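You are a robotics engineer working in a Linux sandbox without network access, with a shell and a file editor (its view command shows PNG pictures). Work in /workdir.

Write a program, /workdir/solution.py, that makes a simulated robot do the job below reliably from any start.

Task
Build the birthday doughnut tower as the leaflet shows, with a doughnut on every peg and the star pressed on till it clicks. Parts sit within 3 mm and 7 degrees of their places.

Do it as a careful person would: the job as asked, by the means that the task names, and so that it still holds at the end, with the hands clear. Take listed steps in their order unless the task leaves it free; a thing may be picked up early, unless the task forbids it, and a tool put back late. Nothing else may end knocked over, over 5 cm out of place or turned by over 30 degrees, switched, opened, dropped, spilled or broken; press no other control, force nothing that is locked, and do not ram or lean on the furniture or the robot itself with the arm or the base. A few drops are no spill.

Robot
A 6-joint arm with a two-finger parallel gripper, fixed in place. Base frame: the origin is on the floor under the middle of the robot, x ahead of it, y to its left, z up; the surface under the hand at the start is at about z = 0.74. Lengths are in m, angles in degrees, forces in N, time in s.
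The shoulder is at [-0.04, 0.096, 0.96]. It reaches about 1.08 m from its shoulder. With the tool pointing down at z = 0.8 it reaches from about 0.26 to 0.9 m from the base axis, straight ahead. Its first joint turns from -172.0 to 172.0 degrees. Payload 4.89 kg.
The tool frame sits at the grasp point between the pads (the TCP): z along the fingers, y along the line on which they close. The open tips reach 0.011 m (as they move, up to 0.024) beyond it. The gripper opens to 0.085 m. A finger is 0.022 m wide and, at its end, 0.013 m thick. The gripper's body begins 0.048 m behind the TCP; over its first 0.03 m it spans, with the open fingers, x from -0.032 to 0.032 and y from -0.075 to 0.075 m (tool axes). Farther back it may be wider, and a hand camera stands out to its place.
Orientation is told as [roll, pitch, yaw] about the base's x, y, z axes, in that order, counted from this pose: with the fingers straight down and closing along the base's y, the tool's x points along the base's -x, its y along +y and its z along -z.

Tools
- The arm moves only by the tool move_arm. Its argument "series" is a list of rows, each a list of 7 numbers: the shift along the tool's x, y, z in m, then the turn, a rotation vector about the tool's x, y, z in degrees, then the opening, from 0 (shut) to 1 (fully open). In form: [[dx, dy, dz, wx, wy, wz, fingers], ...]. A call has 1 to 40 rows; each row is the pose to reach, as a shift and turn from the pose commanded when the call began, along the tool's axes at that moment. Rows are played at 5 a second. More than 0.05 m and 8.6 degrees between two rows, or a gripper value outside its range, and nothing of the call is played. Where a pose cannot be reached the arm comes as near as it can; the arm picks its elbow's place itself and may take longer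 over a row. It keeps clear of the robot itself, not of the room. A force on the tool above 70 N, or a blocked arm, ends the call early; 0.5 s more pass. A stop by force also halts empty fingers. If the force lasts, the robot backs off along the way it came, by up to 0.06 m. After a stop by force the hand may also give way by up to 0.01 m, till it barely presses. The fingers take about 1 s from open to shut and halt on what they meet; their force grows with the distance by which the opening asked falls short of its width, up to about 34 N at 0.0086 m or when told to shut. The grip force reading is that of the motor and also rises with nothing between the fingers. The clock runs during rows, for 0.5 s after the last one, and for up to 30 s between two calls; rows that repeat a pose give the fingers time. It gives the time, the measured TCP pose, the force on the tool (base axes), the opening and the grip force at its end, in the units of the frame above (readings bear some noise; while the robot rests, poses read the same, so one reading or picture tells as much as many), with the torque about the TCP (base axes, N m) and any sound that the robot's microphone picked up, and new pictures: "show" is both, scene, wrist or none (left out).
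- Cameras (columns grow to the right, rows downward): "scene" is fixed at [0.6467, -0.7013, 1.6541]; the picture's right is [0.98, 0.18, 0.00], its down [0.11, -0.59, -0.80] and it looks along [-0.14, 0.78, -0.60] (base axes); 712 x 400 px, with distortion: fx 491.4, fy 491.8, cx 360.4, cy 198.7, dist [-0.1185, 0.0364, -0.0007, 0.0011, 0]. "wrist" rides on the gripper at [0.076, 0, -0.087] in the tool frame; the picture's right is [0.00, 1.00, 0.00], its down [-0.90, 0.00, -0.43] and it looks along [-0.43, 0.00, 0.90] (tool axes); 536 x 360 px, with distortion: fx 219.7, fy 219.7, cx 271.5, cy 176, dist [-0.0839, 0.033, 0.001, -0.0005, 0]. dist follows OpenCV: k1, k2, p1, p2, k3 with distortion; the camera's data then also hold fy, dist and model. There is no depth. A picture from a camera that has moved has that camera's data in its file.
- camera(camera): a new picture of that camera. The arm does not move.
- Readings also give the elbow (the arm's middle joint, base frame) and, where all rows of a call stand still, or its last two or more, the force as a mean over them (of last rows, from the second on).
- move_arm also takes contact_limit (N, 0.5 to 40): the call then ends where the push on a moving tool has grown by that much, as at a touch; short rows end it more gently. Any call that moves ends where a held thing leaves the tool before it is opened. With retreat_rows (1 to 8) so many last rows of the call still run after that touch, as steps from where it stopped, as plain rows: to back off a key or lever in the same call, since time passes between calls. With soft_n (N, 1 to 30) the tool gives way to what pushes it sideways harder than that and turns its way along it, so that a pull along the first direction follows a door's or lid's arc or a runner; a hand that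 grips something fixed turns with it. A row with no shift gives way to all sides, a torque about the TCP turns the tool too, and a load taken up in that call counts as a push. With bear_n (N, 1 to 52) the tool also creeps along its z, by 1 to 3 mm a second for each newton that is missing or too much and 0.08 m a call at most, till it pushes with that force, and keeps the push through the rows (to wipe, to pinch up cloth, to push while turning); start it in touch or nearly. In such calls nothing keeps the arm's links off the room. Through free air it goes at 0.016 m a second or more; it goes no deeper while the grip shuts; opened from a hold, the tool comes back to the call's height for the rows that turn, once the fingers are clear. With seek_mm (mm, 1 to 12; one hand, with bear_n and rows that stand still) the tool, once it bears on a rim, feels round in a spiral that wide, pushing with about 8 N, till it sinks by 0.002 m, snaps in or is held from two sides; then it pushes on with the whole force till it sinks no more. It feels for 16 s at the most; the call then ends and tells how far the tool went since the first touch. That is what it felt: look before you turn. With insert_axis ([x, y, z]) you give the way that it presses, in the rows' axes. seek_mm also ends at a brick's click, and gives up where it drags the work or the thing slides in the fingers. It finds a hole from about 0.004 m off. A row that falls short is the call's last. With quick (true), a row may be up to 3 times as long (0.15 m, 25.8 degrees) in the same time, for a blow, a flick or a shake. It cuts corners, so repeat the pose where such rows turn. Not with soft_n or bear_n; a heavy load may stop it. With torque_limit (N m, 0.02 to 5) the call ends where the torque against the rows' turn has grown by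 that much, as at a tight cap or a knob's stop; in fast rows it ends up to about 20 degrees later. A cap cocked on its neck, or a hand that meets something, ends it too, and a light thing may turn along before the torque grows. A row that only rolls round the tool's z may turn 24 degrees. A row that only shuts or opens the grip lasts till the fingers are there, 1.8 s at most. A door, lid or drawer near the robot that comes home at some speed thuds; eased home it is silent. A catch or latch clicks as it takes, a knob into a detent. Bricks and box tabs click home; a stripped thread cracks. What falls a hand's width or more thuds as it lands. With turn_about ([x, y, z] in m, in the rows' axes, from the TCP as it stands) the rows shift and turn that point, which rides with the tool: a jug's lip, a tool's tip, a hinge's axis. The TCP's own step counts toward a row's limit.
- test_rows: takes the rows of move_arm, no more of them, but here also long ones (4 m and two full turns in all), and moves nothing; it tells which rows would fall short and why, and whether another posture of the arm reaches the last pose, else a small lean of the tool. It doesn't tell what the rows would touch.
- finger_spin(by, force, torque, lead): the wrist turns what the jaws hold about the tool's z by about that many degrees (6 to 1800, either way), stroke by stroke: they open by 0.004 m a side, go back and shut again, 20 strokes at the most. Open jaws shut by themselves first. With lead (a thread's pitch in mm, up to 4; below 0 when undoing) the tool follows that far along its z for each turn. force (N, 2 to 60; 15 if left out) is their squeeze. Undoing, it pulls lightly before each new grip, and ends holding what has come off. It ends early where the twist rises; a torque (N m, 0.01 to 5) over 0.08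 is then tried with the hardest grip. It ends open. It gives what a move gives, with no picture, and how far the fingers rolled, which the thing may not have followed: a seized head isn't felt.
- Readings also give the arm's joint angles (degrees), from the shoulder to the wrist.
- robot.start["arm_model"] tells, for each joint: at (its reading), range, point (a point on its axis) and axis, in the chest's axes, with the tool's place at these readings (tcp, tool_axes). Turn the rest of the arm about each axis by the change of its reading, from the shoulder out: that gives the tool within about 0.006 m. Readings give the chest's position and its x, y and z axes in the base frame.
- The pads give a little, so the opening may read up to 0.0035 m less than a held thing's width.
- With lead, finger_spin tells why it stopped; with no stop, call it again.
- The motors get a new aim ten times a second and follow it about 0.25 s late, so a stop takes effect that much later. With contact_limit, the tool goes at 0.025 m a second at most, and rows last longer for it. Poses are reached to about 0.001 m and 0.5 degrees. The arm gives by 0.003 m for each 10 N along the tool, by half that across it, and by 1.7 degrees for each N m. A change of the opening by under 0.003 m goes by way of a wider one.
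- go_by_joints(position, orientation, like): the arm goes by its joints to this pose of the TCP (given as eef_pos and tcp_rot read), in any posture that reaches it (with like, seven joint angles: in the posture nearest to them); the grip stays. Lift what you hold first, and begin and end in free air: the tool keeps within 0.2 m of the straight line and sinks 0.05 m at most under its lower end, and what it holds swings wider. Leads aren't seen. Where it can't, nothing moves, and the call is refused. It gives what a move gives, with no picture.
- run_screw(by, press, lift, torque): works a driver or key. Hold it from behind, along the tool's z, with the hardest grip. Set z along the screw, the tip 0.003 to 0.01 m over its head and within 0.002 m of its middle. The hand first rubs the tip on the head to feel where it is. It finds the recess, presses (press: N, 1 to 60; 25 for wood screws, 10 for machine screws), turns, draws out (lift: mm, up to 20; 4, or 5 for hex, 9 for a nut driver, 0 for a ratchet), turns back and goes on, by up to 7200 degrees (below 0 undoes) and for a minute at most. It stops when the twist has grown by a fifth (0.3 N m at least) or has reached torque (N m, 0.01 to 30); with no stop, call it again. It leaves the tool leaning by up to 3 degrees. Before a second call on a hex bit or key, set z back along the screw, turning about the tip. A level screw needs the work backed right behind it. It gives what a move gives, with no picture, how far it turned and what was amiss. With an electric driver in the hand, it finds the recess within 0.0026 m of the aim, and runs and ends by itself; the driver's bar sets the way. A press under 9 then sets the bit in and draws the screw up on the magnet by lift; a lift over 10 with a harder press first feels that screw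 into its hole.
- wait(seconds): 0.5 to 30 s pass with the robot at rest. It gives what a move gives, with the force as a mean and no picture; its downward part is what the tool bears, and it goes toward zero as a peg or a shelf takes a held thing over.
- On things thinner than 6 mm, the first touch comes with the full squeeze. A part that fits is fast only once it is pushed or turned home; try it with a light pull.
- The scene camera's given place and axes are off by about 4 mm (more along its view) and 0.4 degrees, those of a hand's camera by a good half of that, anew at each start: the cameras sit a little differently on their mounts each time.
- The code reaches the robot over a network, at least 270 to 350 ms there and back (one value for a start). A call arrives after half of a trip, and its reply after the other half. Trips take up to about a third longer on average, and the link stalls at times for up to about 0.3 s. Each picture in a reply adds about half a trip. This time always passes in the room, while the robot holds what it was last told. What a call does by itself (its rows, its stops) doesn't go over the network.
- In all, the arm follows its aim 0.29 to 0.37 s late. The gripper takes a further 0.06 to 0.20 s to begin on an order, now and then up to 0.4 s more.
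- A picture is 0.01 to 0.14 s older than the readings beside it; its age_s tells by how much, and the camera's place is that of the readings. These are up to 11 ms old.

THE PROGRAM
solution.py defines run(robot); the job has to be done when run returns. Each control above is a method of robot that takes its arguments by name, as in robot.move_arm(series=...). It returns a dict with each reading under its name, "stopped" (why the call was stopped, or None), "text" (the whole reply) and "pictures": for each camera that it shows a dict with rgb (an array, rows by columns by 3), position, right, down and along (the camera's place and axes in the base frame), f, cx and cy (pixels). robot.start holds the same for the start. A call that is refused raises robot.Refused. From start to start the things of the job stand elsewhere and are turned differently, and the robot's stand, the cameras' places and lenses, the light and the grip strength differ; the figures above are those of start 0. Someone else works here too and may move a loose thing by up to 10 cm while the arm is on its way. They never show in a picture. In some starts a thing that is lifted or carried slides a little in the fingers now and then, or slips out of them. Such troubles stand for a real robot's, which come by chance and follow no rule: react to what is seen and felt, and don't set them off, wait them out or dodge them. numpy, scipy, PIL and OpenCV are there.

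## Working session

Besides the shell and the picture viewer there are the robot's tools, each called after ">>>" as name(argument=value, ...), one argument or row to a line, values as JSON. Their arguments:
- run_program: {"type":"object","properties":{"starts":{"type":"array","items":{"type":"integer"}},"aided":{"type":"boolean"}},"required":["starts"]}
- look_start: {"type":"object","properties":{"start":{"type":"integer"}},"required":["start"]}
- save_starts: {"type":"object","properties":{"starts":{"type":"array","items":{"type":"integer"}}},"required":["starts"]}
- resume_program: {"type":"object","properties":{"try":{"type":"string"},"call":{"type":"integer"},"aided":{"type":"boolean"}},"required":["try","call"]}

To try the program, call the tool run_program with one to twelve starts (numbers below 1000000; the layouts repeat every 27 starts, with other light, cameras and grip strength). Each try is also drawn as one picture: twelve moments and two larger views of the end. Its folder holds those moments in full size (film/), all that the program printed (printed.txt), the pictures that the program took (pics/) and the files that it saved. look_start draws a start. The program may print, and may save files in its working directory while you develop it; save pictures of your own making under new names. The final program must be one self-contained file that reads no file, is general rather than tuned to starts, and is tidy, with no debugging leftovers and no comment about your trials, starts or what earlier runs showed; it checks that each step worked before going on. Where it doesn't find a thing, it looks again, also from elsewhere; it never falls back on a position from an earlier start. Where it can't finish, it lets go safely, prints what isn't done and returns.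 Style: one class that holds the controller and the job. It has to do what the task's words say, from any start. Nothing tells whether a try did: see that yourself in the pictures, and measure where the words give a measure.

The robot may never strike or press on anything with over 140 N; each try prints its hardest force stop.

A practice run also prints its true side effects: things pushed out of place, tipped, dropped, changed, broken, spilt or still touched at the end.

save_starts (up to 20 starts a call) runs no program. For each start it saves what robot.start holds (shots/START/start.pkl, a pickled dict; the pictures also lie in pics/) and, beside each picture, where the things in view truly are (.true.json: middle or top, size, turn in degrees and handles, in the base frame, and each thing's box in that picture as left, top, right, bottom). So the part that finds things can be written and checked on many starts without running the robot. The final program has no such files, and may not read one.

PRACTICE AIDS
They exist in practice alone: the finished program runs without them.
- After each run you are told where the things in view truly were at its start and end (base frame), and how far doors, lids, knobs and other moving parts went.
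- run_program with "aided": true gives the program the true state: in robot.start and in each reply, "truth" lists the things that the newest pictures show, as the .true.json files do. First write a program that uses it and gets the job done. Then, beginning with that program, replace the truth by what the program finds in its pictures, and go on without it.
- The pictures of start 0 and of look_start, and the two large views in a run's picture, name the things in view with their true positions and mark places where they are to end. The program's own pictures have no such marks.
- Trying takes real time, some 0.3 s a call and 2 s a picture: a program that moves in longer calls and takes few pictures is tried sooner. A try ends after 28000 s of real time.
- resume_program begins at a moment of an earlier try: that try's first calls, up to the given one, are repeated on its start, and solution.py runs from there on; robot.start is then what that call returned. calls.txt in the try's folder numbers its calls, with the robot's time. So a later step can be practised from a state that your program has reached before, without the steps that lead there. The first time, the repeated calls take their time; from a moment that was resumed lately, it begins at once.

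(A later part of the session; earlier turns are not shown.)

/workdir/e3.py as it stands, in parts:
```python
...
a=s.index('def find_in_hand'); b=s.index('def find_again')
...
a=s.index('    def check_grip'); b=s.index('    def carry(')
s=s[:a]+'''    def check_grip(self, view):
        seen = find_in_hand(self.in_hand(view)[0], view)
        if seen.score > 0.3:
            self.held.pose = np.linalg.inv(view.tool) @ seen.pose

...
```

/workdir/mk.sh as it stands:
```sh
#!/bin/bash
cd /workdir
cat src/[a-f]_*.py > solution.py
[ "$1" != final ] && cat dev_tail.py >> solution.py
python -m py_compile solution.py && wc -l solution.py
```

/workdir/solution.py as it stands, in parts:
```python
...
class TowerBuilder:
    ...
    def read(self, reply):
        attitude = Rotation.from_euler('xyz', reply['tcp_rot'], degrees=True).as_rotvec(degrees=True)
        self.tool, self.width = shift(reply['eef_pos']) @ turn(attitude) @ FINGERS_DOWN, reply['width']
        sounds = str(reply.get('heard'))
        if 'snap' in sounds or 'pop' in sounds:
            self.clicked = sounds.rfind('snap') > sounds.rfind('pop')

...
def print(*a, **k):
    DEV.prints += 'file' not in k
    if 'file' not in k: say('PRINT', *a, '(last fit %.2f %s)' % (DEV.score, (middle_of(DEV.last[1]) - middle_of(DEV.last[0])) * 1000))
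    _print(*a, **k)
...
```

```bash
cd /workdir; ./mk.sh final; awk 'length>120{print FILENAME": "FNR}' solution.py; python -m pyflakes solution.py 2>&1 | head; python - <<'E'
import ast,re,collections
s=open('/workdir/solution.py').read(); t=ast.parse(s)
names=[n.name for n in ast.walk(t) if isinstance(n,ast.FunctionDef)]+[x.id for n in t.body if isinstance(n,ast.Assign) for tg in n.targets for x in ast.walk(tg) if isinstance(x,ast.Name)]+[a.asname or a.name for n in t.body if isinstance(n,(ast.Import,ast.ImportFrom)) for a in n.names]
print([n for n in names if len(re.findall(r'\b%s\b'%n,s))<2])
E
grep -n -i -E "open\(|truth|start [0-9]|pickle|debug" solution.py; cp solution.py v/final_b.py; cat src/d_scene.py
```

```text
1649 solution.py
python3.13: No module named pyflakes
['__init__']


def calibrate(base, views):
    """Fits the base's pose together with how the camera sits on its mount, and gives both."""
    leeway = (50, 50, 1, 0.001, 0.001, 20, 8, 8, 8, 0.5, 0.5, 0.5)
    base = moved(base, shift(*base.pose[:2, 3], TABLE_Z) @ turn(0, 0, yaw_of(base.pose)))
    mount, total = np.eye(4), np.zeros(12)
    for reach in (8, 6, 4, 3, 2, 2):
        for view in views:
            view.pose = view.given @ mount
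        equations = np.vstack([edge_equations(view, base, (), reach) for view in views])
        step = solve_edges(equations, equations[:, 2:], leeway, total, reach)
        base, mount, total = nudged(base, step), mount @ shift(step[6:9] * MM) @ turn(step[9:]), total + step
    return base, mount


# ---------------------------------------------------------------- maps of the table
# A chart is a square grid in the base frame's x and y; its columns run along x and its rows along y.

def make_chart(centre, reach, cell):
    return Record(centre=centre, reach=reach, origin=centre[:2] - reach, cell=cell, size=int(2 * reach / cell))


def read_chart(chart, image, points):
    cells = np.clip(np.rint((points[..., :2] - chart.origin) / chart.cell).astype(int), 0, chart.size - 1)
    return image[cells[..., 1], cells[..., 0]]


def blend(chart, z, views, image_of, steepness):
    """The views' images laid onto a level plane and averaged, in favour of those that look straight down."""
    total, weights = 0, 1e-6
    axis = np.arange(chart.size, dtype=np.float32) * chart.cell
    for view in views:
        corner = np.r_[chart.origin, z] - view.pose[:3, 3]
        lens = [[view.focal, 0, view.centre[0]], [0, view.focal, view.centre[1]], [0, 0, 1]]
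        mapping = lens @ view.pose[:3, :3].T @ np.c_[np.eye(3)[:, :2] * chart.cell, corner]
        image, clear = (cv2.warpPerspective(source, mapping, (chart.size, chart.size),
                                            flags=cv2.INTER_LINEAR | cv2.WARP_INVERSE_MAP)
                        for source in (image_of(view), view.clear))
        x, y, drop = axis + np.float32(corner[0]), axis[:, None] + np.float32(corner[1]), np.float32(corner[2])
        ahead = x * view.pose[0, 2] + y * view.pose[1, 2] + drop * view.pose[2, 2] > 0.03
        weight = (clear * ahead * (drop ** 2 / (x * x + y * y + drop ** 2)) ** (steepness / 2))[..., None]
        total, weights = total + image.reshape(*clear.shape, -1) * weight, weights + weight
    return np.squeeze(total / weights).astype(np.float32)


def ring_scores(chart, image, inner, outer):
    """How evenly a circle of the inner radius is brighter than one of the outer radius (mm)."""
    def at(radius, angle):
        return np.roll(image, -np.rint(heading(angle)[1::-1] * radius * MM / chart.cell).astype(int), (0, 1))

    return np.mean([np.clip((at(inner, a) - at(outer, a)) / 25, -1, 1) for a in range(0, 360, 15)], 0)


# Marks that lead to parts. A pale ring: its radii (mm, inside and outside), its height, and the middle above it.
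RINGS = {'base': ([(116, 130)], 16, 0), 'middle plate': ([(76, 89)], 6, 0), 'top plate': ([(27, 39)], 18, 26),
         'white': ([(17, 31), (17, 0)], 20, -8)}
MARKS = {'base': ['base'], 'middle plate': ['middle plate'], 'top plate': ['top plate', 'gold'], 'star': ['red'],
         'long pillar': ['gold'], 'short pillar': ['gold'], **{kind: [kind, 'dough'] for kind in DOUGHNUTS}}
LOOKALIKES = {'middle plate': ['plate'], 'top plate': ['gold', 'plate', 'white', 'dough'], 'star': ['red', 'pink'],
              'long pillar': ['gold', 'dough'], 'short pillar': ['gold', 'dough'],
              'chocolate': ['dough', *DOUGHNUTS], 'pink': ['dough', 'red', *DOUGHNUTS],
              'white': ['dough', 'plate', *DOUGHNUTS]}


def seeds(mark, views, chart, highest):
    """The places where a mark suggests a part's middle, best first. Parts may rest up to highest above the table."""
    if mark in RINGS:
        rings, height, rise = RINGS[mark]
        heights = TABLE_Z + height * MM + np.arange(0.003, highest + 0.004, 0.012)
        images = [blend(chart, z, views, lambda view: view.rgb[..., 2].copy(), 6) for z in heights]
        votes = np.array([np.min([ring_scores(chart, image, *ring) for ring in rings], 0) for image in images])
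        heights, blur = heights + rise * MM, 3 * MM
    else:
        tall = mark in ('gold', 'red')
        heights = TABLE_Z + np.arange(0.012, highest + (0.055 if tall else 0.03), 0.008)
        votes = np.array([blend(chart, z, views, lambda view: tint(view, mark), 3) for z in heights])
        blur = (5 if tall else 14) * MM
    votes = ndimage.gaussian_filter(votes, (0.6, blur / chart.cell, blur / chart.cell), mode='nearest')
    best = votes.max(0)
    peaks = np.argwhere((best == ndimage.maximum_filter(best, int(0.024 / chart.cell))) & (best > 0.05))
    return [np.r_[chart.origin + chart.cell * np.array([column, row]), heights[votes[:, row, column].argmax()]]
            for row, column in sorted(map(tuple, peaks), key=lambda peak: -best[peak])[:40]]


def best_views(views, point, most=4):
    """The views that show the point largest."""
    def size(view):
        offset = point - view.pose[:3, 3]
        around = project(view, point + 0.015 * np.array([heading(a) for a in (0, 90, 180, 270)]))
        seen = sample(view.clear, around[None]).mean() * (offset @ view.pose[:3, 2] > 0.03)
        return seen * -offset[2] / (offset @ offset)

    return [view for view in sorted(views, key=size, reverse=True)[:most] if size(view) > 0.5]


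def find_base(views, chart):
    trials = [search('base', seed, best_views(views, seed), tumbled=False)
              for seed in seeds('base', views, make_chart(chart.centre, chart.reach, 3 * MM), 0)[:3]]
    return max((trial for trial in trials if trial.score > 0.3), key=lambda trial: trial.score, default=None)


def best_turn(base, views):
    """The base turned to match its pegs, and then, by eighths of a turn, its square stud."""
    def best(thing, angles, leeway):
        trials = [fit(moved(thing, thing.pose @ turn(0, 0, angle)), views, leeway) for angle in angles]
        return max(trials, key=lambda trial: trial.score)

    stud = best(base, range(0, 45, 5), (3, 3, 1, 0, 0, 3))
    stud.solids = base.solids[1:2]
    return moved(base, best(stud, (0, 45), (0.3, 0.3, 0, 0, 0, 0)).pose)


def square_up(base, table):
    """The base turned by quarters, so that its x is nearest to the table's length."""
    yaw = yaw_of(table) + 90 + wrap(yaw_of(base.pose) - yaw_of(table), 90)
    return moved(base, shift(base.pose[:3, 3]) @ turn(0, 0, yaw))


def straight_edges(chart, image):
    """Long straight edges in a map: (one end, other end, step in brightness across)."""
    found = cv2.createLineSegmentDetector().detect(np.clip(image, 0, 255).astype(np.uint8))[0]
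    edges = []
    for ends in [] if found is None else found.reshape(-1, 2, 2) * chart.cell + chart.origin:
        along = ends[1] - ends[0]
        if np.linalg.norm(along) > 0.06:
            line, across = np.linspace(*ends, 20), along[::-1] * [1, -1] / np.linalg.norm(along) * 0.015
            sides = [np.median(read_chart(chart, image, line + sign * across)) for sign in (1, -1)]
            edges.append((*ends, abs(sides[0] - sides[1]) * (min(sides) > 5)))
    return edges


LEAFLET_WIDTH, LEAFLET_LENGTH = 0.42, 0.3


def raised_points(views):
    """Marks that two views agree on, which lie well above the table."""
    sift, points = cv2.SIFT_create(contrastThreshold=0.015), []
    marks = [sift.detectAndCompute(np.clip(view.rgb.mean(2), 0, 255).astype(np.uint8), view.clear.astype(np.uint8))
             for view in views]
    for (one, (keys, looks)), (two, (other_keys, other_looks)) in combinations(zip(views, marks), 2):
        if min(len(keys), len(other_keys)) < 2:
            continue
        for match, second in cv2.BFMatcher().knnMatch(looks, other_looks, k=2):
            if match.distance < 0.8 * second.distance:
                rays = np.array([view.pose[:3, :3] @ np.r_[(key.pt - view.centre) / view.focal, 1]
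                                 for view, key in ((one, keys[match.queryIdx]), (two, other_keys[match.trainIdx]))])
                eyes = np.array([one.pose[:3, 3], two.pose[:3, 3]])
                depths = np.linalg.lstsq(rays.T * [1, -1], eyes[1] - eyes[0], rcond=None)[0]
                ends = eyes + rays * depths[:, None]
                baseline = np.linalg.norm(np.cross(eyes[1] - eyes[0], rays[0] / np.linalg.norm(rays[0])))
                if depths.min() > 0.1 and baseline > 0.08 and np.linalg.norm(ends[0] - ends[1]) < 3 * MM:
                    points.append(ends.mean(0))
    points = np.reshape(points, (-1, 3))
    return points[points[:, 2] > TABLE_Z + 0.02]


def find_leaflet(views):
    """The leaning leaflet and the foot that it stands on, as solids; none if it isn't seen."""
    points, best = raised_points(views), np.empty((0, 3))
    random = np.random.default_rng(0)
    for _ in range(600 if len(points) > 12 else 0):
        a, b, c = points[random.choice(len(points), 3, replace=False)]
        normal = np.cross(b - a, c - a)
        normal /= np.linalg.norm(normal) + 1e-12
        near = points[abs((points - a) @ normal) < 5 * MM]
        if 0.25 < abs(normal[2]) < 0.75 and len(near) > len(best):
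            best = near
    if len(best) < 12:
        return []
    for _ in range(3):
        normal = np.linalg.svd(best - best.mean(0), full_matrices=False)[2][2]
        normal *= np.sign(normal[2])
        across = np.cross(UP, normal) / np.linalg.norm(normal[:2])
        near = (abs((points - best.mean(0)) @ normal) < 5 * MM) & (abs((points - best.mean(0)) @ across) < 0.3)
        best = points[near]
    slope = np.cross(normal, across)
    foot = best.mean(0) - slope * (best[:, 2].mean() - TABLE_Z) / slope[2]
    sides = leaflet_sides(views, foot + across * np.percentile((best - foot) @ across, (1, 99)).mean(), across, slope)
    sheets = ((slope * (LEAFLET_LENGTH + 0.012), -8 * MM * normal), (np.cross(UP, across) * 0.2, 5 * MM * UP))
    return [solid([side + along + depth for side in sides for along in (0, length) for depth in (0, thickness)])
            for length, thickness in sheets]


def leaflet_sides(views, middle, across, slope):
    """The two ends of the leaflet's foot, a little apart from its edges, which are brighter than their ground."""
    aside = np.arange(-0.03, 0.03, MM)
    lines = middle + aside[:, None, None] * across + np.linspace(0.02, LEAFLET_LENGTH - 0.02, 40)[:, None] * slope
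    contrast = np.zeros(len(aside))
    for view, side in product(views, (-across, across)):
        inner, outer = (project(view, lines + side * (LEAFLET_WIDTH / 2 + step)) for step in (-2 * MM, 2 * MM))
        drop = sample(layers(view, 'plate'), inner)[..., 0] - sample(layers(view, 'plate'), outer)[..., 0]
        contrast += (drop.clip(-30, 30) * sample(view.clear, inner) * sample(view.clear, outer)).sum(1)
    return [middle + across * (aside[contrast.argmax()] + side * (LEAFLET_WIDTH / 2 + 2 * MM)) for side in (-1, 1)]


def find_table(edges, robot_at):
    """The table's frame, from its front edge against the dark floor: x runs inwards and y to the left."""
    one, two, _ = max(edges, key=lambda edge: np.linalg.norm(edge[1] - edge[0]) * edge[2])
    inward = (two - one)[::-1] * [1, -1]
    inward *= np.sign(inward @ (one - robot_at[:2]))
    return shift(*one, TABLE_Z) @ turn(0, 0, np.degrees(np.arctan2(inward[1], inward[0])))


def find_wall(chart, brightness, table, leftmost):
    """How far left (table frame) the hand may go: up to the dark seam at the wall's foot, or just past the things."""
    across = leftmost + np.arange(0.015, 0.33, 0.002)
    lines = apply(table, block(np.linspace(0.04, 0.5, 40), across, (0,))).reshape(40, -1, 3)
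    seen = read_chart(chart, brightness, lines)
    seam = np.median(np.minimum(seen[:, :-24], seen[:, 24:]) - seen[:, 12:-12], 0)
    return across[12 + seam.argmax()] if seam.max() > 4 else leftmost + 0.06


def walls(table, left):
    """The wall on the left, the one behind the table, and the room under the ceiling that a shelf may take."""
    return [solid(apply(table, block(*spans))) for spans in (((-0.3, 1), (left - 0.01, left + 0.3), (0, 1)),
                                                             ((0.68, 1), (-2, 2), (0, 1)),
                                                             ((0.48, 1), (-2, 2), (0.61, 1)))]


def regions(chart, mask, least_area):
    """The convex outlines (base x and y) of a mask's large patches."""
    mask = cv2.morphologyEx(mask.astype(np.uint8), cv2.MORPH_OPEN, np.ones((7, 7)))
    return [cv2.convexHull(patch)[:, 0] * chart.cell + chart.origin
            for patch in cv2.findContours(mask, cv2.RETR_EXTERNAL, cv2.CHAIN_APPROX_SIMPLE)[0]
            if cv2.contourArea(patch) * chart.cell ** 2 > least_area]


def find_clutter(chart, picture):
    """Large blue, green and purple things, as mounds of a hand's height."""
    red, green, blue = cv2.split(picture)
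    return [solid([(*(corner + inward * (patch.mean(0) - corner)), TABLE_Z + z)
                   for corner in patch for inward, z in ((0, 0), (0, 0.06), (0.35, 0.1))])
            for patch in regions(chart, np.maximum(green, blue) > 1.25 * red + 10, 0.004)]


def find_relief(chart, picture, edges):
    """How high the low things rise over the table: the wooden board, and rims along straight edges."""
    def cells(points):
        return np.rint((np.array(points) - chart.origin) / chart.cell).astype(np.int32)

    relief = np.zeros(picture.shape[:2], np.float32)
    for edge in edges:
        cv2.polylines(relief, [cells(edge[:2])], False, 0.012, 3)
    red, green, blue = cv2.split(picture)
    for patch in regions(chart, (red > 1.3 * blue) & (green > 1.15 * blue) & (green > 90), 0.01):
        cv2.fillConvexPoly(relief, cells(patch), 0.009)
    return relief
```

>>> run_program(
  starts=[8110,8116,8126,8106,8112,8123,8102,8104,8109,8111,8118,8125],
)

```text
start 8110: the program ran to its end; ended at 1543 s after 548 calls; force stops 0; side effects: none; picture: runs/022_start8110/film.png
truly, at the start (base frame, m): round tower base middle [0.474, 0.417, 0.758], turned -45.0 degrees; long pillar middle [0.487, 0.178, 0.783], turned 118.0 degrees; middle plate middle [0.815, 0.267, 0.762], turned -51.0 degrees; short pillar middle [0.816, 0.092, 0.761], turned -1.0 degrees; top plate middle [0.589, 0.221, 0.788], turned -17.0 degrees; chocolate doughnut middle [0.161, 0.602, 0.755], turned -172.0 degrees; chocolate doughnut middle [0.265, 0.602, 0.755], turned 93.0 degrees; chocolate doughnut middle [0.213, 0.759, 0.755], turned -161.0 degrees; chocolate doughnut middle [0.602, 0.553, 0.751], turned 125.0 degrees; chocolate doughnut middle [0.265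, 0.497, 0.755], turned -66.0 degrees; chocolate doughnut middle [0.265, 0.811, 0.755], turned 51.0 degrees; chocolate doughnut middle [0.062, 0.736, 0.751], turned 55.0 degrees; chocolate doughnut middle [0.164, 0.846, 0.751], turned -34.0 degrees; pink doughnut middle [0.108, 0.654, 0.755], turned 135.0 degrees; pink doughnut middle [0.317, 0.549, 0.755], turned 146.0 degrees; pink doughnut middle [0.364, 0.94, 0.751], turned -90.0 degrees
truly, at the end (base frame, m): round tower base middle [0.414, 0.388, 0.758], turned -45.0 degrees; middle plate middle [0.414, 0.388, 0.821], turned -44.0 degrees; top plate middle [0.415, 0.388, 0.899], turned 49.0 degrees; chocolate doughnut middle [0.33, 0.353, 0.767], turned 129.0 degrees; chocolate doughnut middle [0.329, 0.422, 0.767], turned 47.0 degrees; chocolate doughnut middle [0.448, 0.305, 0.767], turned -137.0 degrees; chocolate doughnut middle [0.447, 0.472, 0.767], turned 110.0 degrees; chocolate doughnut middle [0.497, 0.355, 0.767], turned -41.0 degrees; chocolate doughnut middle [0.38, 0.305, 0.767], turned 45.0 degrees; chocolate doughnut middle [0.378, 0.47, 0.767], turned -1.0 degrees; chocolate doughnut middle [0.497, 0.423, 0.767], turned -33.0 degrees; pink doughnut middle [0.466, 0.389, 0.825], turned 54.0 degrees; pink doughnut middle [0.361, 0.388, 0.825], turned 74.0 degrees; pink doughnut middle [0.415, 0.336, 0.825], turned -79.0 degrees; pink doughnut middle [0.414, 0.441, 0.825], turned -37.0 degrees; white doughnut middle [0.414, 0.389, 0.889], turned -148.0 degrees
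Setback: the base and its pegs were not made out.
The tower is built, and the star has clicked.

start 8116: the program ran to its end; ended at 1421 s after 499 calls; force stops 0; side effects: none; picture: runs/022_start8116/film.png
truly, at the start (base frame, m): round tower base middle [0.5, 0.315, 0.758], turned -46.0 degrees; long pillar middle [0.617, 0.426, 0.783], turned -73.0 degrees; middle plate middle [0.789, 0.095, 0.762], turned -141.0 degrees; short pillar middle [0.673, 0.052, 0.77], turned -133.0 degrees; top plate middle [0.748, -0.06, 0.779], turned -174.0 degrees; chocolate doughnut middle [0.176, 0.496, 0.755], turned -172.0 degrees; chocolate doughnut middle [0.281, 0.496, 0.755], turned 93.0 degrees; chocolate doughnut middle [0.403, 0.873, 0.751], turned -90.0 degrees; chocolate doughnut middle [0.497, 0.644, 0.751], turned -135.0 degrees; chocolate doughnut middle [0.281, 0.391, 0.755], turned -66.0 degrees; chocolate doughnut middle [0.266, 0.679, 0.755], turned 42.0 degrees; chocolate doughnut middle [0.176, 0.6, 0.755], turned -13.0 degrees; chocolate doughnut middle [0.341, 0.607, 0.755], turned 105.0 degrees; pink doughnut middle [0.124, 0.548, 0.755], turned 135.0 degrees; pink doughnut middle [0.354, 0.443, 0.755], turned 128.0 degrees; pink doughnut middle [0.102, 0.631, 0.751], turned 37.0 degrees
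truly, at the end (base frame, m): round tower base middle [0.5, 0.315, 0.758], turned -46.0 degrees; middle plate middle [0.502, 0.316, 0.821], turned -136.0 degrees; short pillar middle [0.501, 0.315, 0.851], turned -46.0 degrees; top plate middle [0.501, 0.315, 0.899], turned -136.0 degrees; chocolate doughnut middle [0.536, 0.397, 0.767], turned 123.0 degrees; chocolate doughnut middle [0.418, 0.352, 0.767], turned 67.0 degrees; chocolate doughnut middle [0.585, 0.349, 0.767], turned 137.0 degrees; chocolate doughnut middle [0.417, 0.283, 0.767], turned 157.0 degrees; chocolate doughnut middle [0.465, 0.232, 0.767], turned -54.0 degrees; chocolate doughnut middle [0.467, 0.398, 0.767], turned -21.0 degrees; chocolate doughnut middle [0.533, 0.232, 0.767], turned -43.0 degrees; chocolate doughnut middle [0.583, 0.279, 0.767], turned 76.0 degrees; pink doughnut middle [0.553, 0.314, 0.825], turned 94.0 degrees; pink doughnut middle [0.449, 0.317, 0.825], turned 107.0 degrees; pink doughnut middle [0.502, 0.368, 0.825], turned 2.0 degrees; pink doughnut middle [0.501, 0.261, 0.825], turned -178.0 degrees
The tower is built, and the star has clicked.

start 8126: the program ran to its end; ended at 1488 s after 514 calls; force stops 0; side effects: none; picture: runs/022_start8126/film.png
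truly, at the start (base frame, m): round tower base middle [0.526, 0.336, 0.758], turned -46.0 degrees; long pillar middle [0.643, 0.048, 0.792], turned -34.0 degrees; middle plate middle [0.797, 0.244, 0.762], turned -42.0 degrees; short pillar middle [0.623, 0.148, 0.77], turned -39.0 degrees; top plate middle [0.698, 0.125, 0.788], turned -23.0 degrees; chocolate doughnut middle [0.231, 0.531, 0.755], turned -172.0 degrees; chocolate doughnut middle [0.336, 0.531, 0.755], turned 93.0 degrees; chocolate doughnut middle [0.473, 0.619, 0.755], turned -51.0 degrees; chocolate doughnut middle [0.433, 0.797, 0.751], turned -172.0 degrees; chocolate doughnut middle [0.342, 0.411, 0.755], turned -135.0 degrees; chocolate doughnut middle [0.336, 0.905, 0.751], turned 64.0 degrees; chocolate doughnut middle [0.231, 0.636, 0.755], turned -13.0 degrees; chocolate doughnut middle [0.388, 0.583, 0.755], turned -55.0 degrees; pink doughnut middle [0.179, 0.583, 0.755], turned 135.0 degrees; pink doughnut middle [0.388, 0.479, 0.755], turned 146.0 degrees; pink doughnut middle [0.336, 0.636, 0.755], turned -108.0 degrees
truly, at the end (base frame, m): round tower base middle [0.526, 0.336, 0.758], turned -46.0 degrees; middle plate middle [0.526, 0.336, 0.821], turned -47.0 degrees; short pillar middle [0.526, 0.337, 0.851], turned -46.0 degrees; top plate middle [0.526, 0.337, 0.899], turned -45.0 degrees; chocolate doughnut middle [0.562, 0.418, 0.767], turned 123.0 degrees; chocolate doughnut middle [0.607, 0.299, 0.767], turned 26.0 degrees; chocolate doughnut middle [0.444, 0.373, 0.767], turned -56.0 degrees; chocolate doughnut middle [0.489, 0.254, 0.767], turned 121.0 degrees; chocolate doughnut middle [0.441, 0.304, 0.767], turned -154.0 degrees; chocolate doughnut middle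 [0.609, 0.369, 0.767], turned -69.0 degrees; chocolate doughnut middle [0.557, 0.252, 0.767], turned -75.0 degrees; chocolate doughnut middle [0.493, 0.42, 0.767], turned -118.0 degrees; pink doughnut middle [0.578, 0.335, 0.825], turned 93.0 degrees; pink doughnut middle [0.473, 0.338, 0.825], turned -171.0 degrees; pink doughnut middle [0.525, 0.283, 0.825], turned -24.0 degrees; pink doughnut middle [0.527, 0.389, 0.825], turned 23.0 degrees
Setback: the pink slipped out of the fingers.
Setback: the white slipped out of the fingers.
The tower is built, and the star has clicked.

start 8106: the program ran to its end; ended at 1368 s after 482 calls; force stops 0; side effects: none; picture: runs/022_start8106/film.png
truly, at the start (base frame, m): round tower base middle [0.393, 0.405, 0.758], turned -42.0 degrees; long pillar middle [0.692, 0.071, 0.783], turned -118.0 degrees; middle plate middle [0.651, 0.291, 0.762], turned -45.0 degrees; short pillar middle [0.487, 0.562, 0.761], turned 120.0 degrees; top plate middle [0.535, 0.183, 0.788], turned 41.0 degrees; chocolate doughnut middle [-0.029, 0.775, 0.751], turned 16.0 degrees; chocolate doughnut middle [0.194, 0.602, 0.755], turned 93.0 degrees; chocolate doughnut middle [0.084, 0.867, 0.751], turned 141.0 degrees; chocolate doughnut middle [0.351, 0.654, 0.755], turned -150.0 degrees; chocolate doughnut middle [0.194, 0.497, 0.755], turned -66.0 degrees; chocolate doughnut middle [0.386, 0.822, 0.751], turned 81.0 degrees; chocolate doughnut middle [0.09, 0.706, 0.755], turned -13.0 degrees; chocolate doughnut middle [0.177, 0.945, 0.751], turned 127.0 degrees; pink doughnut middle [0.037, 0.654, 0.755], turned 135.0 degrees; pink doughnut middle [0.192, 0.769, 0.755], turned 163.0 degrees; pink doughnut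 middle [0.329, 0.93, 0.751], turned 31.0 degrees
truly, at the end (base frame, m): round tower base middle [0.393, 0.405, 0.758], turned -42.0 degrees; middle plate middle [0.393, 0.405, 0.821], turned -43.0 degrees; short pillar middle [0.393, 0.405, 0.851], turned 137.0 degrees; top plate middle [0.393, 0.405, 0.899], turned 47.0 degrees; chocolate doughnut middle [0.424, 0.489, 0.767], turned -47.0 degrees; chocolate doughnut middle [0.311, 0.367, 0.767], turned 41.0 degrees; chocolate doughnut middle [0.43, 0.323, 0.767], turned 66.0 degrees; chocolate doughnut middle [0.309, 0.435, 0.767], turned -176.0 degrees; chocolate doughnut middle [0.477, 0.374, 0.767], turned -130.0 degrees; chocolate doughnut middle [0.362, 0.321, 0.767], turned 22.0 degrees; chocolate doughnut middle [0.355, 0.486, 0.767], turned -52.0 degrees; chocolate doughnut middle [0.475, 0.442, 0.767], turned 174.0 degrees; pink doughnut middle [0.34, 0.403, 0.825], turned 93.0 degrees; pink doughnut middle [0.446, 0.407, 0.825], turned 101.0 degrees; pink doughnut middle [0.395, 0.351, 0.825], turned 43.0 degrees; pink doughnut middle [0.391, 0.459, 0.825], turned 23.0 degrees
The tower is built, and the star has clicked.

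start 8112: the program ran to its end; ended at 1440 s after 533 calls; force stops 0; side effects: none; picture: runs/022_start8112/film.png
truly, at the start (base frame, m): round tower base middle [0.536, 0.35, 0.758], turned -46.0 degrees; long pillar middle [0.613, 0.531, 0.783], turned -81.0 degrees; middle plate middle [0.848, 0.192, 0.762], turned 57.0 degrees; short pillar middle [0.657, 0.505, 0.761], turned -41.0 degrees; top plate middle [0.707, 0.035, 0.788], turned 64.0 degrees; chocolate doughnut middle [0.231, 0.531, 0.755], turned -172.0 degrees; chocolate doughnut middle [0.336, 0.531, 0.755], turned 93.0 degrees; chocolate doughnut middle [0.106, 0.64, 0.751], turned -20.0 degrees; chocolate doughnut middle [0.493, 0.583, 0.755], turned -150.0 degrees; chocolate doughnut middle [0.336, 0.426, 0.755], turned -66.0 degrees; chocolate doughnut middle [0.305, 0.724, 0.755], turned 138.0 degrees; chocolate doughnut middle [0.46, 0.775, 0.751], turned 78.0 degrees; chocolate doughnut middle [0.254, 0.809, 0.751], turned 55.0 degrees; pink doughnut middle [0.174, 0.729, 0.751], turned 0.0 degrees; pink doughnut middle [0.388, 0.479, 0.755], turned 146.0 degrees; pink doughnut middle [0.336, 0.636, 0.755], turned -108.0 degrees
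truly, at the end (base frame, m): round tower base middle [0.536, 0.35, 0.758], turned -46.0 degrees; middle plate middle [0.536, 0.349, 0.821], turned 134.0 degrees; top plate middle [0.536, 0.348, 0.899], turned 137.0 degrees; chocolate doughnut middle [0.572, 0.431, 0.767], turned 126.0 degrees; chocolate doughnut middle [0.619, 0.313, 0.767], turned 26.0 degrees; chocolate doughnut middle [0.569, 0.265, 0.767], turned -96.0 degrees; chocolate doughnut middle [0.503, 0.433, 0.767], turned -88.0 degrees; chocolate doughnut middle [0.452, 0.316, 0.767], turned -48.0 degrees; chocolate doughnut middle [0.499, 0.267, 0.767], turned 77.0 degrees; chocolate doughnut middle [0.62, 0.382, 0.767], turned -25.0 degrees; chocolate doughnut middle [0.454, 0.385, 0.767], turned 29.0 degrees; pink doughnut middle [0.537, 0.403, 0.825], turned 9.0 degrees; pink doughnut middle [0.482, 0.349, 0.825], turned -170.0 degrees; pink doughnut middle [0.589, 0.347, 0.825], turned -139.0 degrees; pink doughnut middle [0.535, 0.296, 0.825], turned -170.0 degrees; white doughnut middle [0.536, 0.347, 0.889], turned -141.0 degrees
Setback: the middle plate slipped out of the fingers.
The tower is built, and the star has clicked.

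start 8123: the program ran to its end; ended at 1380 s after 471 calls; force stops 0; side effects: none; picture: runs/022_start8123/film.png
truly, at the start (base frame, m): round tower base middle [0.438, 0.453, 0.758], turned -45.0 degrees; long pillar middle [0.282, 0.382, 0.783], turned -95.0 degrees; middle plate middle [0.687, 0.326, 0.762], turned -45.0 degrees; short pillar middle [0.622, 0.465, 0.752], turned 74.0 degrees; top plate middle [0.73, 0.133, 0.779], turned -43.0 degrees; chocolate doughnut middle [0.139, 0.608, 0.755], turned -63.0 degrees; chocolate doughnut middle [0.339, 0.907, 0.751], turned 96.0 degrees; chocolate doughnut middle [0.177, 0.794, 0.755], turned -161.0 degrees; chocolate doughnut middle [0.387, 0.689, 0.755], turned -150.0 degrees; chocolate doughnut middle [0.23, 0.532, 0.755], turned -66.0 degrees; chocolate doughnut middle [0.266, 0.968, 0.751], turned -33.0 degrees; chocolate doughnut middle [0.125, 0.742, 0.755], turned -13.0 degrees; chocolate doughnut middle [0.282, 0.689, 0.755], turned -55.0 degrees; pink doughnut middle [0.073, 0.689, 0.755], turned 135.0 degrees; pink doughnut middle [0.282, 0.585, 0.755], turned 146.0 degrees; pink doughnut middle [0.23, 0.742, 0.755], turned -108.0 degrees
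truly, at the end (base frame, m): round tower base middle [0.438, 0.453, 0.758], turned -45.0 degrees; middle plate middle [0.439, 0.453, 0.821], turned -45.0 degrees; top plate middle [0.439, 0.454, 0.899], turned -47.0 degrees; chocolate doughnut middle [0.405, 0.535, 0.767], turned -63.0 degrees; chocolate doughnut middle [0.356, 0.417, 0.767], turned 123.0 degrees; chocolate doughnut middle [0.473, 0.536, 0.767], turned 138.0 degrees; chocolate doughnut middle [0.521, 0.418, 0.767], turned 130.0 degrees; chocolate doughnut middle [0.355, 0.487, 0.767], turned -79.0 degrees; chocolate doughnut middle [0.523, 0.486, 0.767], turned 11.0 degrees; chocolate doughnut middle [0.473, 0.37, 0.767], turned 10.0 degrees; chocolate doughnut middle [0.405, 0.37, 0.767], turned -108.0 degrees; pink doughnut middle [0.439, 0.4, 0.825], turned 73.0 degrees; pink doughnut middle [0.493, 0.453, 0.825], turned 75.0 degrees; pink doughnut middle [0.385, 0.453, 0.825], turned -174.0 degrees; pink doughnut middle [0.44, 0.505, 0.825], turned -174.0 degrees; white doughnut middle [0.439, 0.453, 0.912], turned 73.0 degrees
The tower is built, and the star has clicked.

start 8102: the program ran to its end; ended at 1540 s after 529 calls; force stops 0; side effects: none; picture: runs/022_start8102/film.png
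truly, at the start (base frame, m): round tower base middle [0.58, 0.382, 0.758], turned -45.0 degrees; long pillar middle [0.738, 0.518, 0.783], turned 56.0 degrees; middle plate middle [0.838, 0.265, 0.762], turned -48.0 degrees; short pillar middle [0.604, 0.137, 0.752], turned 162.0 degrees; top plate middle [0.738, 0.073, 0.788], turned -160.0 degrees; chocolate doughnut middle [0.151, 0.733, 0.751], turned -123.0 degrees; chocolate doughnut middle [0.371, 0.566, 0.755], turned 93.0 degrees; chocolate doughnut middle [0.358, 0.711, 0.755], turned 162.0 degrees; chocolate doughnut middle [0.528, 0.619, 0.755], turned -150.0 degrees; chocolate doughnut middle [0.371, 0.462, 0.755], turned -66.0 degrees; chocolate doughnut middle [0.326, 0.879, 0.751], turned -32.0 degrees; chocolate doughnut middle [0.202, 0.798, 0.751], turned 34.0 degrees; chocolate doughnut middle [0.598, 0.798, 0.751], turned -5.0 degrees; pink doughnut middle [0.214, 0.619, 0.755], turned 135.0 degrees; pink doughnut middle [0.424, 0.514, 0.755], turned 146.0 degrees; pink doughnut middle [0.457, 0.864, 0.751], turned 150.0 degrees
truly, at the end (base frame, m): round tower base middle [0.58, 0.382, 0.758], turned -45.0 degrees; middle plate middle [0.581, 0.382, 0.821], turned -45.0 degrees; top plate middle [0.581, 0.382, 0.899], turned -136.0 degrees; chocolate doughnut middle [0.663, 0.347, 0.767], turned -170.0 degrees; chocolate doughnut middle [0.614, 0.464, 0.767], turned 28.0 degrees; chocolate doughnut middle [0.545, 0.464, 0.767], turned 129.0 degrees; chocolate doughnut middle [0.614, 0.299, 0.767], turned 104.0 degrees; chocolate doughnut middle [0.496, 0.347, 0.767], turned -42.0 degrees; chocolate doughnut middle [0.497, 0.416, 0.767], turned -55.0 degrees; chocolate doughnut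 middle [0.546, 0.299, 0.767], turned -50.0 degrees; chocolate doughnut middle [0.663, 0.416, 0.767], turned -110.0 degrees; pink doughnut middle [0.633, 0.381, 0.825], turned 97.0 degrees; pink doughnut middle [0.527, 0.382, 0.825], turned -169.0 degrees; pink doughnut middle [0.58, 0.329, 0.825], turned 178.0 degrees; pink doughnut middle [0.581, 0.435, 0.825], turned -167.0 degrees; white doughnut middle [0.58, 0.382, 0.912], turned -145.0 degrees
Setback: the white slipped out of the fingers.
The tower is built, and the star has clicked.

start 8104: the program ran to its end; ended at 3122 s after 996 calls; force stops 0; side effects: none; picture: runs/022_start8104/film.png
truly, at the start (base frame, m): round tower base middle [0.425, 0.371, 0.758], turned -50.0 degrees; long pillar middle [0.573, 0.471, 0.783], turned -14.0 degrees; middle plate middle [0.717, 0.252, 0.762], turned 28.0 degrees; short pillar middle [0.41, 0.185, 0.752], turned -169.0 degrees; top plate middle [0.692, 0.045, 0.779], turned 73.0 degrees; chocolate doughnut middle [0.125, 0.566, 0.755], turned -172.0 degrees; chocolate doughnut middle [-0.017, 0.672, 0.751], turned -53.0 degrees; chocolate doughnut middle [0.226, 0.733, 0.755], turned 96.0 degrees; chocolate doughnut middle [0.154, 0.862, 0.751], turned 162.0 degrees; chocolate doughnut middle [0.23, 0.462, 0.755], turned -66.0 degrees; chocolate doughnut middle [0.463, 0.825, 0.751], turned 29.0 degrees; chocolate doughnut middle [0.125, 0.671, 0.755], turned -13.0 degrees; chocolate doughnut middle [0.282, 0.619, 0.755], turned -55.0 degrees; pink doughnut middle [0.073, 0.619, 0.755], turned 135.0 degrees; pink doughnut middle [0.282, 0.514, 0.755], turned 146.0 degrees; pink doughnut middle [0.491, 0.573, 0.751], turned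 150.0 degrees
truly, at the end (base frame, m): round tower base middle [0.425, 0.371, 0.758], turned -50.0 degrees; long pillar middle [0.426, 0.371, 0.8], turned 40.0 degrees; middle plate middle [0.426, 0.371, 0.822], turned 40.0 degrees; short pillar middle [0.427, 0.369, 0.852], turned -50.0 degrees; top plate middle [0.494, 0.279, 0.819], turned 34.0 degrees; chocolate doughnut middle [0.345, 0.412, 0.767], turned 144.0 degrees; chocolate doughnut middle [0.453, 0.285, 0.767], turned -115.0 degrees; chocolate doughnut middle [0.466, 0.451, 0.767], turned 49.0 degrees; chocolate doughnut middle [0.339, 0.343, 0.767], turned -172.0 degrees; chocolate doughnut middle [0.398, 0.457, 0.767], turned -114.0 degrees; chocolate doughnut middle [0.511, 0.399, 0.767], turned -111.0 degrees; chocolate doughnut middle [0.384, 0.291, 0.767], turned -65.0 degrees; chocolate doughnut middle [0.505, 0.33, 0.767], turned -97.0 degrees; pink doughnut middle [0.374, 0.373, 0.828], turned 85.0 degrees; pink doughnut middle [0.48, 0.369, 0.824], turned 62.0 degrees; pink doughnut middle [0.431, 0.423, 0.828], turned -172.0 degrees
Setback: the top plate slipped out of the fingers.
Setback: the star slipped out of the fingers.
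Setback: the star does not seem to sit in its place.
Stopped, as the step with the star could not be finished. Not done: star.

start 8109: the program ran to its end; ended at 1493 s after 520 calls; force stops 0; side effects: none; picture: runs/022_start8109/film.png
truly, at the start (base frame, m): round tower base middle [0.544, 0.342, 0.758], turned -134.0 degrees; long pillar middle [0.762, 0.154, 0.792], turned 158.0 degrees; middle plate middle [0.944, 0.229, 0.762], turned -59.0 degrees; short pillar middle [0.628, 0.112, 0.761], turned -152.0 degrees; top plate middle [0.815, 0.062, 0.788], turned -120.0 degrees; chocolate doughnut middle [0.267, 0.566, 0.755], turned -172.0 degrees; chocolate doughnut middle [0.57, 0.843, 0.751], turned -77.0 degrees; chocolate doughnut middle [0.45, 0.93, 0.751], turned 132.0 degrees; chocolate doughnut middle [0.697, 0.461, 0.751], turned 116.0 degrees; chocolate doughnut middle [0.13, 0.68, 0.751], turned 176.0 degrees; chocolate doughnut middle [0.18, 0.786, 0.751], turned 21.0 degrees; chocolate doughnut middle [0.407, 0.589, 0.755], turned 164.0 degrees; chocolate doughnut middle [0.29, 0.9, 0.751], turned 43.0 degrees; pink doughnut middle [0.214, 0.619, 0.755], turned 135.0 degrees; pink doughnut middle [0.368, 0.45, 0.755], turned -31.0 degrees; pink doughnut middle [0.341, 0.717, 0.755], turned 38.0 degrees
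truly, at the end (base frame, m): round tower base middle [0.544, 0.342, 0.758], turned -134.0 degrees; middle plate middle [0.544, 0.342, 0.821], turned -44.0 degrees; top plate middle [0.544, 0.342, 0.899], turned -133.0 degrees; chocolate doughnut middle [0.51, 0.258, 0.767], turned 118.0 degrees; chocolate doughnut middle [0.461, 0.306, 0.767], turned 170.0 degrees; chocolate doughnut middle [0.627, 0.378, 0.767], turned -133.0 degrees; chocolate doughnut middle [0.579, 0.259, 0.767], turned 98.0 degrees; chocolate doughnut middle [0.46, 0.374, 0.767], turned 126.0 degrees; chocolate doughnut middle [0.627, 0.308, 0.767], turned -66.0 degrees; chocolate doughnut middle [0.576, 0.425, 0.767], turned 138.0 degrees; chocolate doughnut middle [0.508, 0.424, 0.767], turned -24.0 degrees; pink doughnut middle [0.597, 0.344, 0.825], turned 91.0 degrees; pink doughnut middle [0.49, 0.341, 0.825], turned -80.0 degrees; pink doughnut middle [0.543, 0.394, 0.825], turned 62.0 degrees; pink doughnut middle [0.545, 0.288, 0.825], turned -170.0 degrees; white doughnut middle [0.544, 0.342, 0.889], turned -140.0 degrees
The tower is built, and the star has clicked.

start 8111: the program ran to its end; ended at 1549 s after 544 calls; force stops 0; side effects: none; picture: runs/022_start8111/film.png
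truly, at the start (base frame, m): round tower base middle [0.417, 0.454, 0.758], turned -44.0 degrees; long pillar middle [0.719, 0.429, 0.792], turned -8.0 degrees; middle plate middle [0.784, 0.328, 0.762], turned -42.0 degrees; short pillar middle [0.759, 0.195, 0.752], turned -17.0 degrees; top plate middle [0.649, 0.111, 0.783], turned -19.0 degrees; chocolate doughnut middle [0.345, 0.944, 0.751], turned 136.0 degrees; chocolate doughnut middle [0.23, 0.637, 0.755], turned 93.0 degrees; chocolate doughnut middle [0.177, 0.794, 0.755], turned -161.0 degrees; chocolate doughnut middle [0.387, 0.689, 0.755], turned -150.0 degrees; chocolate doughnut middle [0.543, 0.597, 0.751], turned -91.0 degrees; chocolate doughnut middle [0.23, 0.846, 0.755], turned 51.0 degrees; chocolate doughnut middle [0.113, 0.924, 0.751], turned -105.0 degrees; chocolate doughnut middle [0.282, 0.689, 0.755], turned -55.0 degrees; pink doughnut middle [0.035, 0.866, 0.751], turned -139.0 degrees; pink doughnut middle [0.282, 0.585, 0.755], turned 146.0 degrees; pink doughnut middle [0.23, 0.742, 0.755], turned -108.0 degrees
truly, at the end (base frame, m): round tower base middle [0.417, 0.454, 0.758], turned -44.0 degrees; long pillar middle [0.417, 0.454, 0.799], turned 46.0 degrees; middle plate middle [0.417, 0.454, 0.821], turned -44.0 degrees; short pillar middle [0.418, 0.454, 0.851], turned -131.0 degrees; top plate middle [0.418, 0.454, 0.899], turned 50.0 degrees; chocolate doughnut middle [0.501, 0.49, 0.767], turned -170.0 degrees; chocolate doughnut middle [0.381, 0.536, 0.767], turned 47.0 degrees; chocolate doughnut middle [0.452, 0.371, 0.767], turned -139.0 degrees; chocolate doughnut middle [0.384, 0.37, 0.767], turned 153.0 degrees; chocolate doughnut middle [0.501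, 0.421, 0.767], turned -107.0 degrees; chocolate doughnut middle [0.45, 0.538, 0.767], turned 59.0 degrees; chocolate doughnut middle [0.335, 0.418, 0.767], turned -91.0 degrees; chocolate doughnut middle [0.334, 0.488, 0.767], turned -96.0 degrees; pink doughnut middle [0.42, 0.402, 0.825], turned -165.0 degrees; pink doughnut middle [0.47, 0.454, 0.825], turned 71.0 degrees; pink doughnut middle [0.365, 0.453, 0.825], turned -126.0 degrees
The tower is built, and the star has clicked.

start 8118: the program ran to its end; ended at 1393 s after 501 calls; force stops 0; side effects: none; picture: runs/022_start8118/film.png
truly, at the start (base frame, m): round tower base middle [0.362, 0.446, 0.758], turned -48.0 degrees; long pillar middle [0.502, 0.188, 0.792], turned -92.0 degrees; middle plate middle [0.703, 0.243, 0.762], turned -132.0 degrees; short pillar middle [0.596, 0.435, 0.77], turned 148.0 degrees; top plate middle [0.571, 0.084, 0.782], turned 12.0 degrees; chocolate doughnut middle [0.054, 0.637, 0.755], turned -172.0 degrees; chocolate doughnut middle [-0.044, 0.852, 0.751], turned 118.0 degrees; chocolate doughnut middle [0.366, 0.883, 0.751], turned -76.0 degrees; chocolate doughnut middle [0.057, 0.766, 0.755], turned -17.0 degrees; chocolate doughnut middle [-0.119, 0.746, 0.751], turned 31.0 degrees; chocolate doughnut middle [0.1, 0.961, 0.751], turned -37.0 degrees; chocolate doughnut middle [0.211, 0.689, 0.755], turned -55.0 degrees; pink doughnut middle [0.002, 0.689, 0.755], turned 135.0 degrees; pink doughnut middle [0.252, 0.607, 0.755], turned 180.0 degrees; pink doughnut middle [0.159, 0.742, 0.755], turned -108.0 degrees; pink doughnut middle [0.264, 0.742, 0.755], turned 157.0 degrees
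truly, at the end (base frame, m): round tower base middle [0.362, 0.446, 0.758], turned -48.0 degrees; middle plate middle [0.363, 0.446, 0.821], turned -138.0 degrees; top plate middle [0.363, 0.446, 0.899], turned 42.0 degrees; chocolate doughnut middle [0.277, 0.416, 0.767], turned 177.0 degrees; chocolate doughnut middle [0.4, 0.526, 0.767], turned 33.0 degrees; chocolate doughnut middle [0.323, 0.365, 0.767], turned -143.0 degrees; chocolate doughnut middle [0.332, 0.531, 0.767], turned 176.0 degrees; chocolate doughnut middle [0.281, 0.485, 0.767], turned -31.0 degrees; chocolate doughnut middle [0.392, 0.361, 0.767], turned -17.0 degrees; chocolate doughnut middle [0.446, 0.476, 0.767], turned 4.0 degrees; chocolate doughnut middle [0.444, 0.407, 0.767], turned -109.0 degrees; pink doughnut middle [0.31, 0.45, 0.825], turned 89.0 degrees; pink doughnut middle [0.366, 0.5, 0.825], turned 161.0 degrees; pink doughnut middle [0.416, 0.443, 0.825], turned 180.0 degrees; pink doughnut middle [0.36, 0.393, 0.825], turned 175.0 degrees; white doughnut middle [0.362, 0.446, 0.889], turned -148.0 degrees
Setback: the fingers did not get the chocolate.
The tower is built, and the star has clicked.

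start 8125: the program ran to its end; ended at 1502 s after 530 calls; force stops 0; side effects: none; picture: runs/022_start8125/film.png
truly, at the start (base frame, m): round tower base middle [0.45, 0.241, 0.758], turned -41.0 degrees; long pillar middle [0.794, 0.032, 0.783], turned 51.0 degrees; middle plate middle [0.722, 0.149, 0.762], turned -45.0 degrees; short pillar middle [0.646, 0.329, 0.761], turned 46.0 degrees; top plate middle [0.587, -0.021, 0.788], turned 53.0 degrees; chocolate doughnut middle [0.015, 0.59, 0.751], turned 100.0 degrees; chocolate doughnut middle [0.265, 0.46, 0.755], turned 93.0 degrees; chocolate doughnut middle [0.286, 0.826, 0.751], turned -4.0 degrees; chocolate doughnut middle [0.514, 0.438, 0.751], turned 62.0 degrees; chocolate doughnut middle [0.265, 0.356, 0.755], turned -66.0 degrees; chocolate doughnut middle [0.373, 0.583, 0.755], turned -38.0 degrees; chocolate doughnut middle [0.073, 0.666, 0.751], turned -165.0 degrees; chocolate doughnut middle [0.317, 0.513, 0.755], turned -55.0 degrees; pink doughnut middle [0.108, 0.513, 0.755], turned 135.0 degrees; pink doughnut middle [0.237, 0.663, 0.755], turned -64.0 degrees; pink doughnut middle [0.265, 0.565, 0.755], turned -108.0 degrees
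truly, at the end (base frame, m): round tower base middle [0.45, 0.241, 0.758], turned -41.0 degrees; middle plate middle [0.45, 0.24, 0.821], turned -41.0 degrees; top plate middle [0.449, 0.24, 0.899], turned 52.0 degrees; chocolate doughnut middle [0.409, 0.321, 0.767], turned 52.0 degrees; chocolate doughnut middle [0.478, 0.325, 0.767], turned 21.0 degrees; chocolate doughnut middle [0.37, 0.201, 0.767], turned -115.0 degrees; chocolate doughnut middle [0.536, 0.211, 0.767], turned 60.0 degrees; chocolate doughnut middle [0.364, 0.268, 0.767], turned -45.0 degrees; chocolate doughnut middle [0.421, 0.155, 0.767], turned -76.0 degrees; chocolate doughnut middle [0.531, 0.281, 0.767], turned 47.0 degrees; chocolate doughnut middle [0.491, 0.16, 0.767], turned -139.0 degrees; pink doughnut middle [0.398, 0.237, 0.825], turned 86.0 degrees; pink doughnut middle [0.454, 0.187, 0.825], turned -38.0 degrees; pink doughnut middle [0.503, 0.243, 0.825], turned -156.0 degrees; pink doughnut middle [0.447, 0.293, 0.825], turned -94.0 degrees; white doughnut middle [0.45, 0.24, 0.889], turned -151.0 degrees
The tower is built, and the star has clicked.
```

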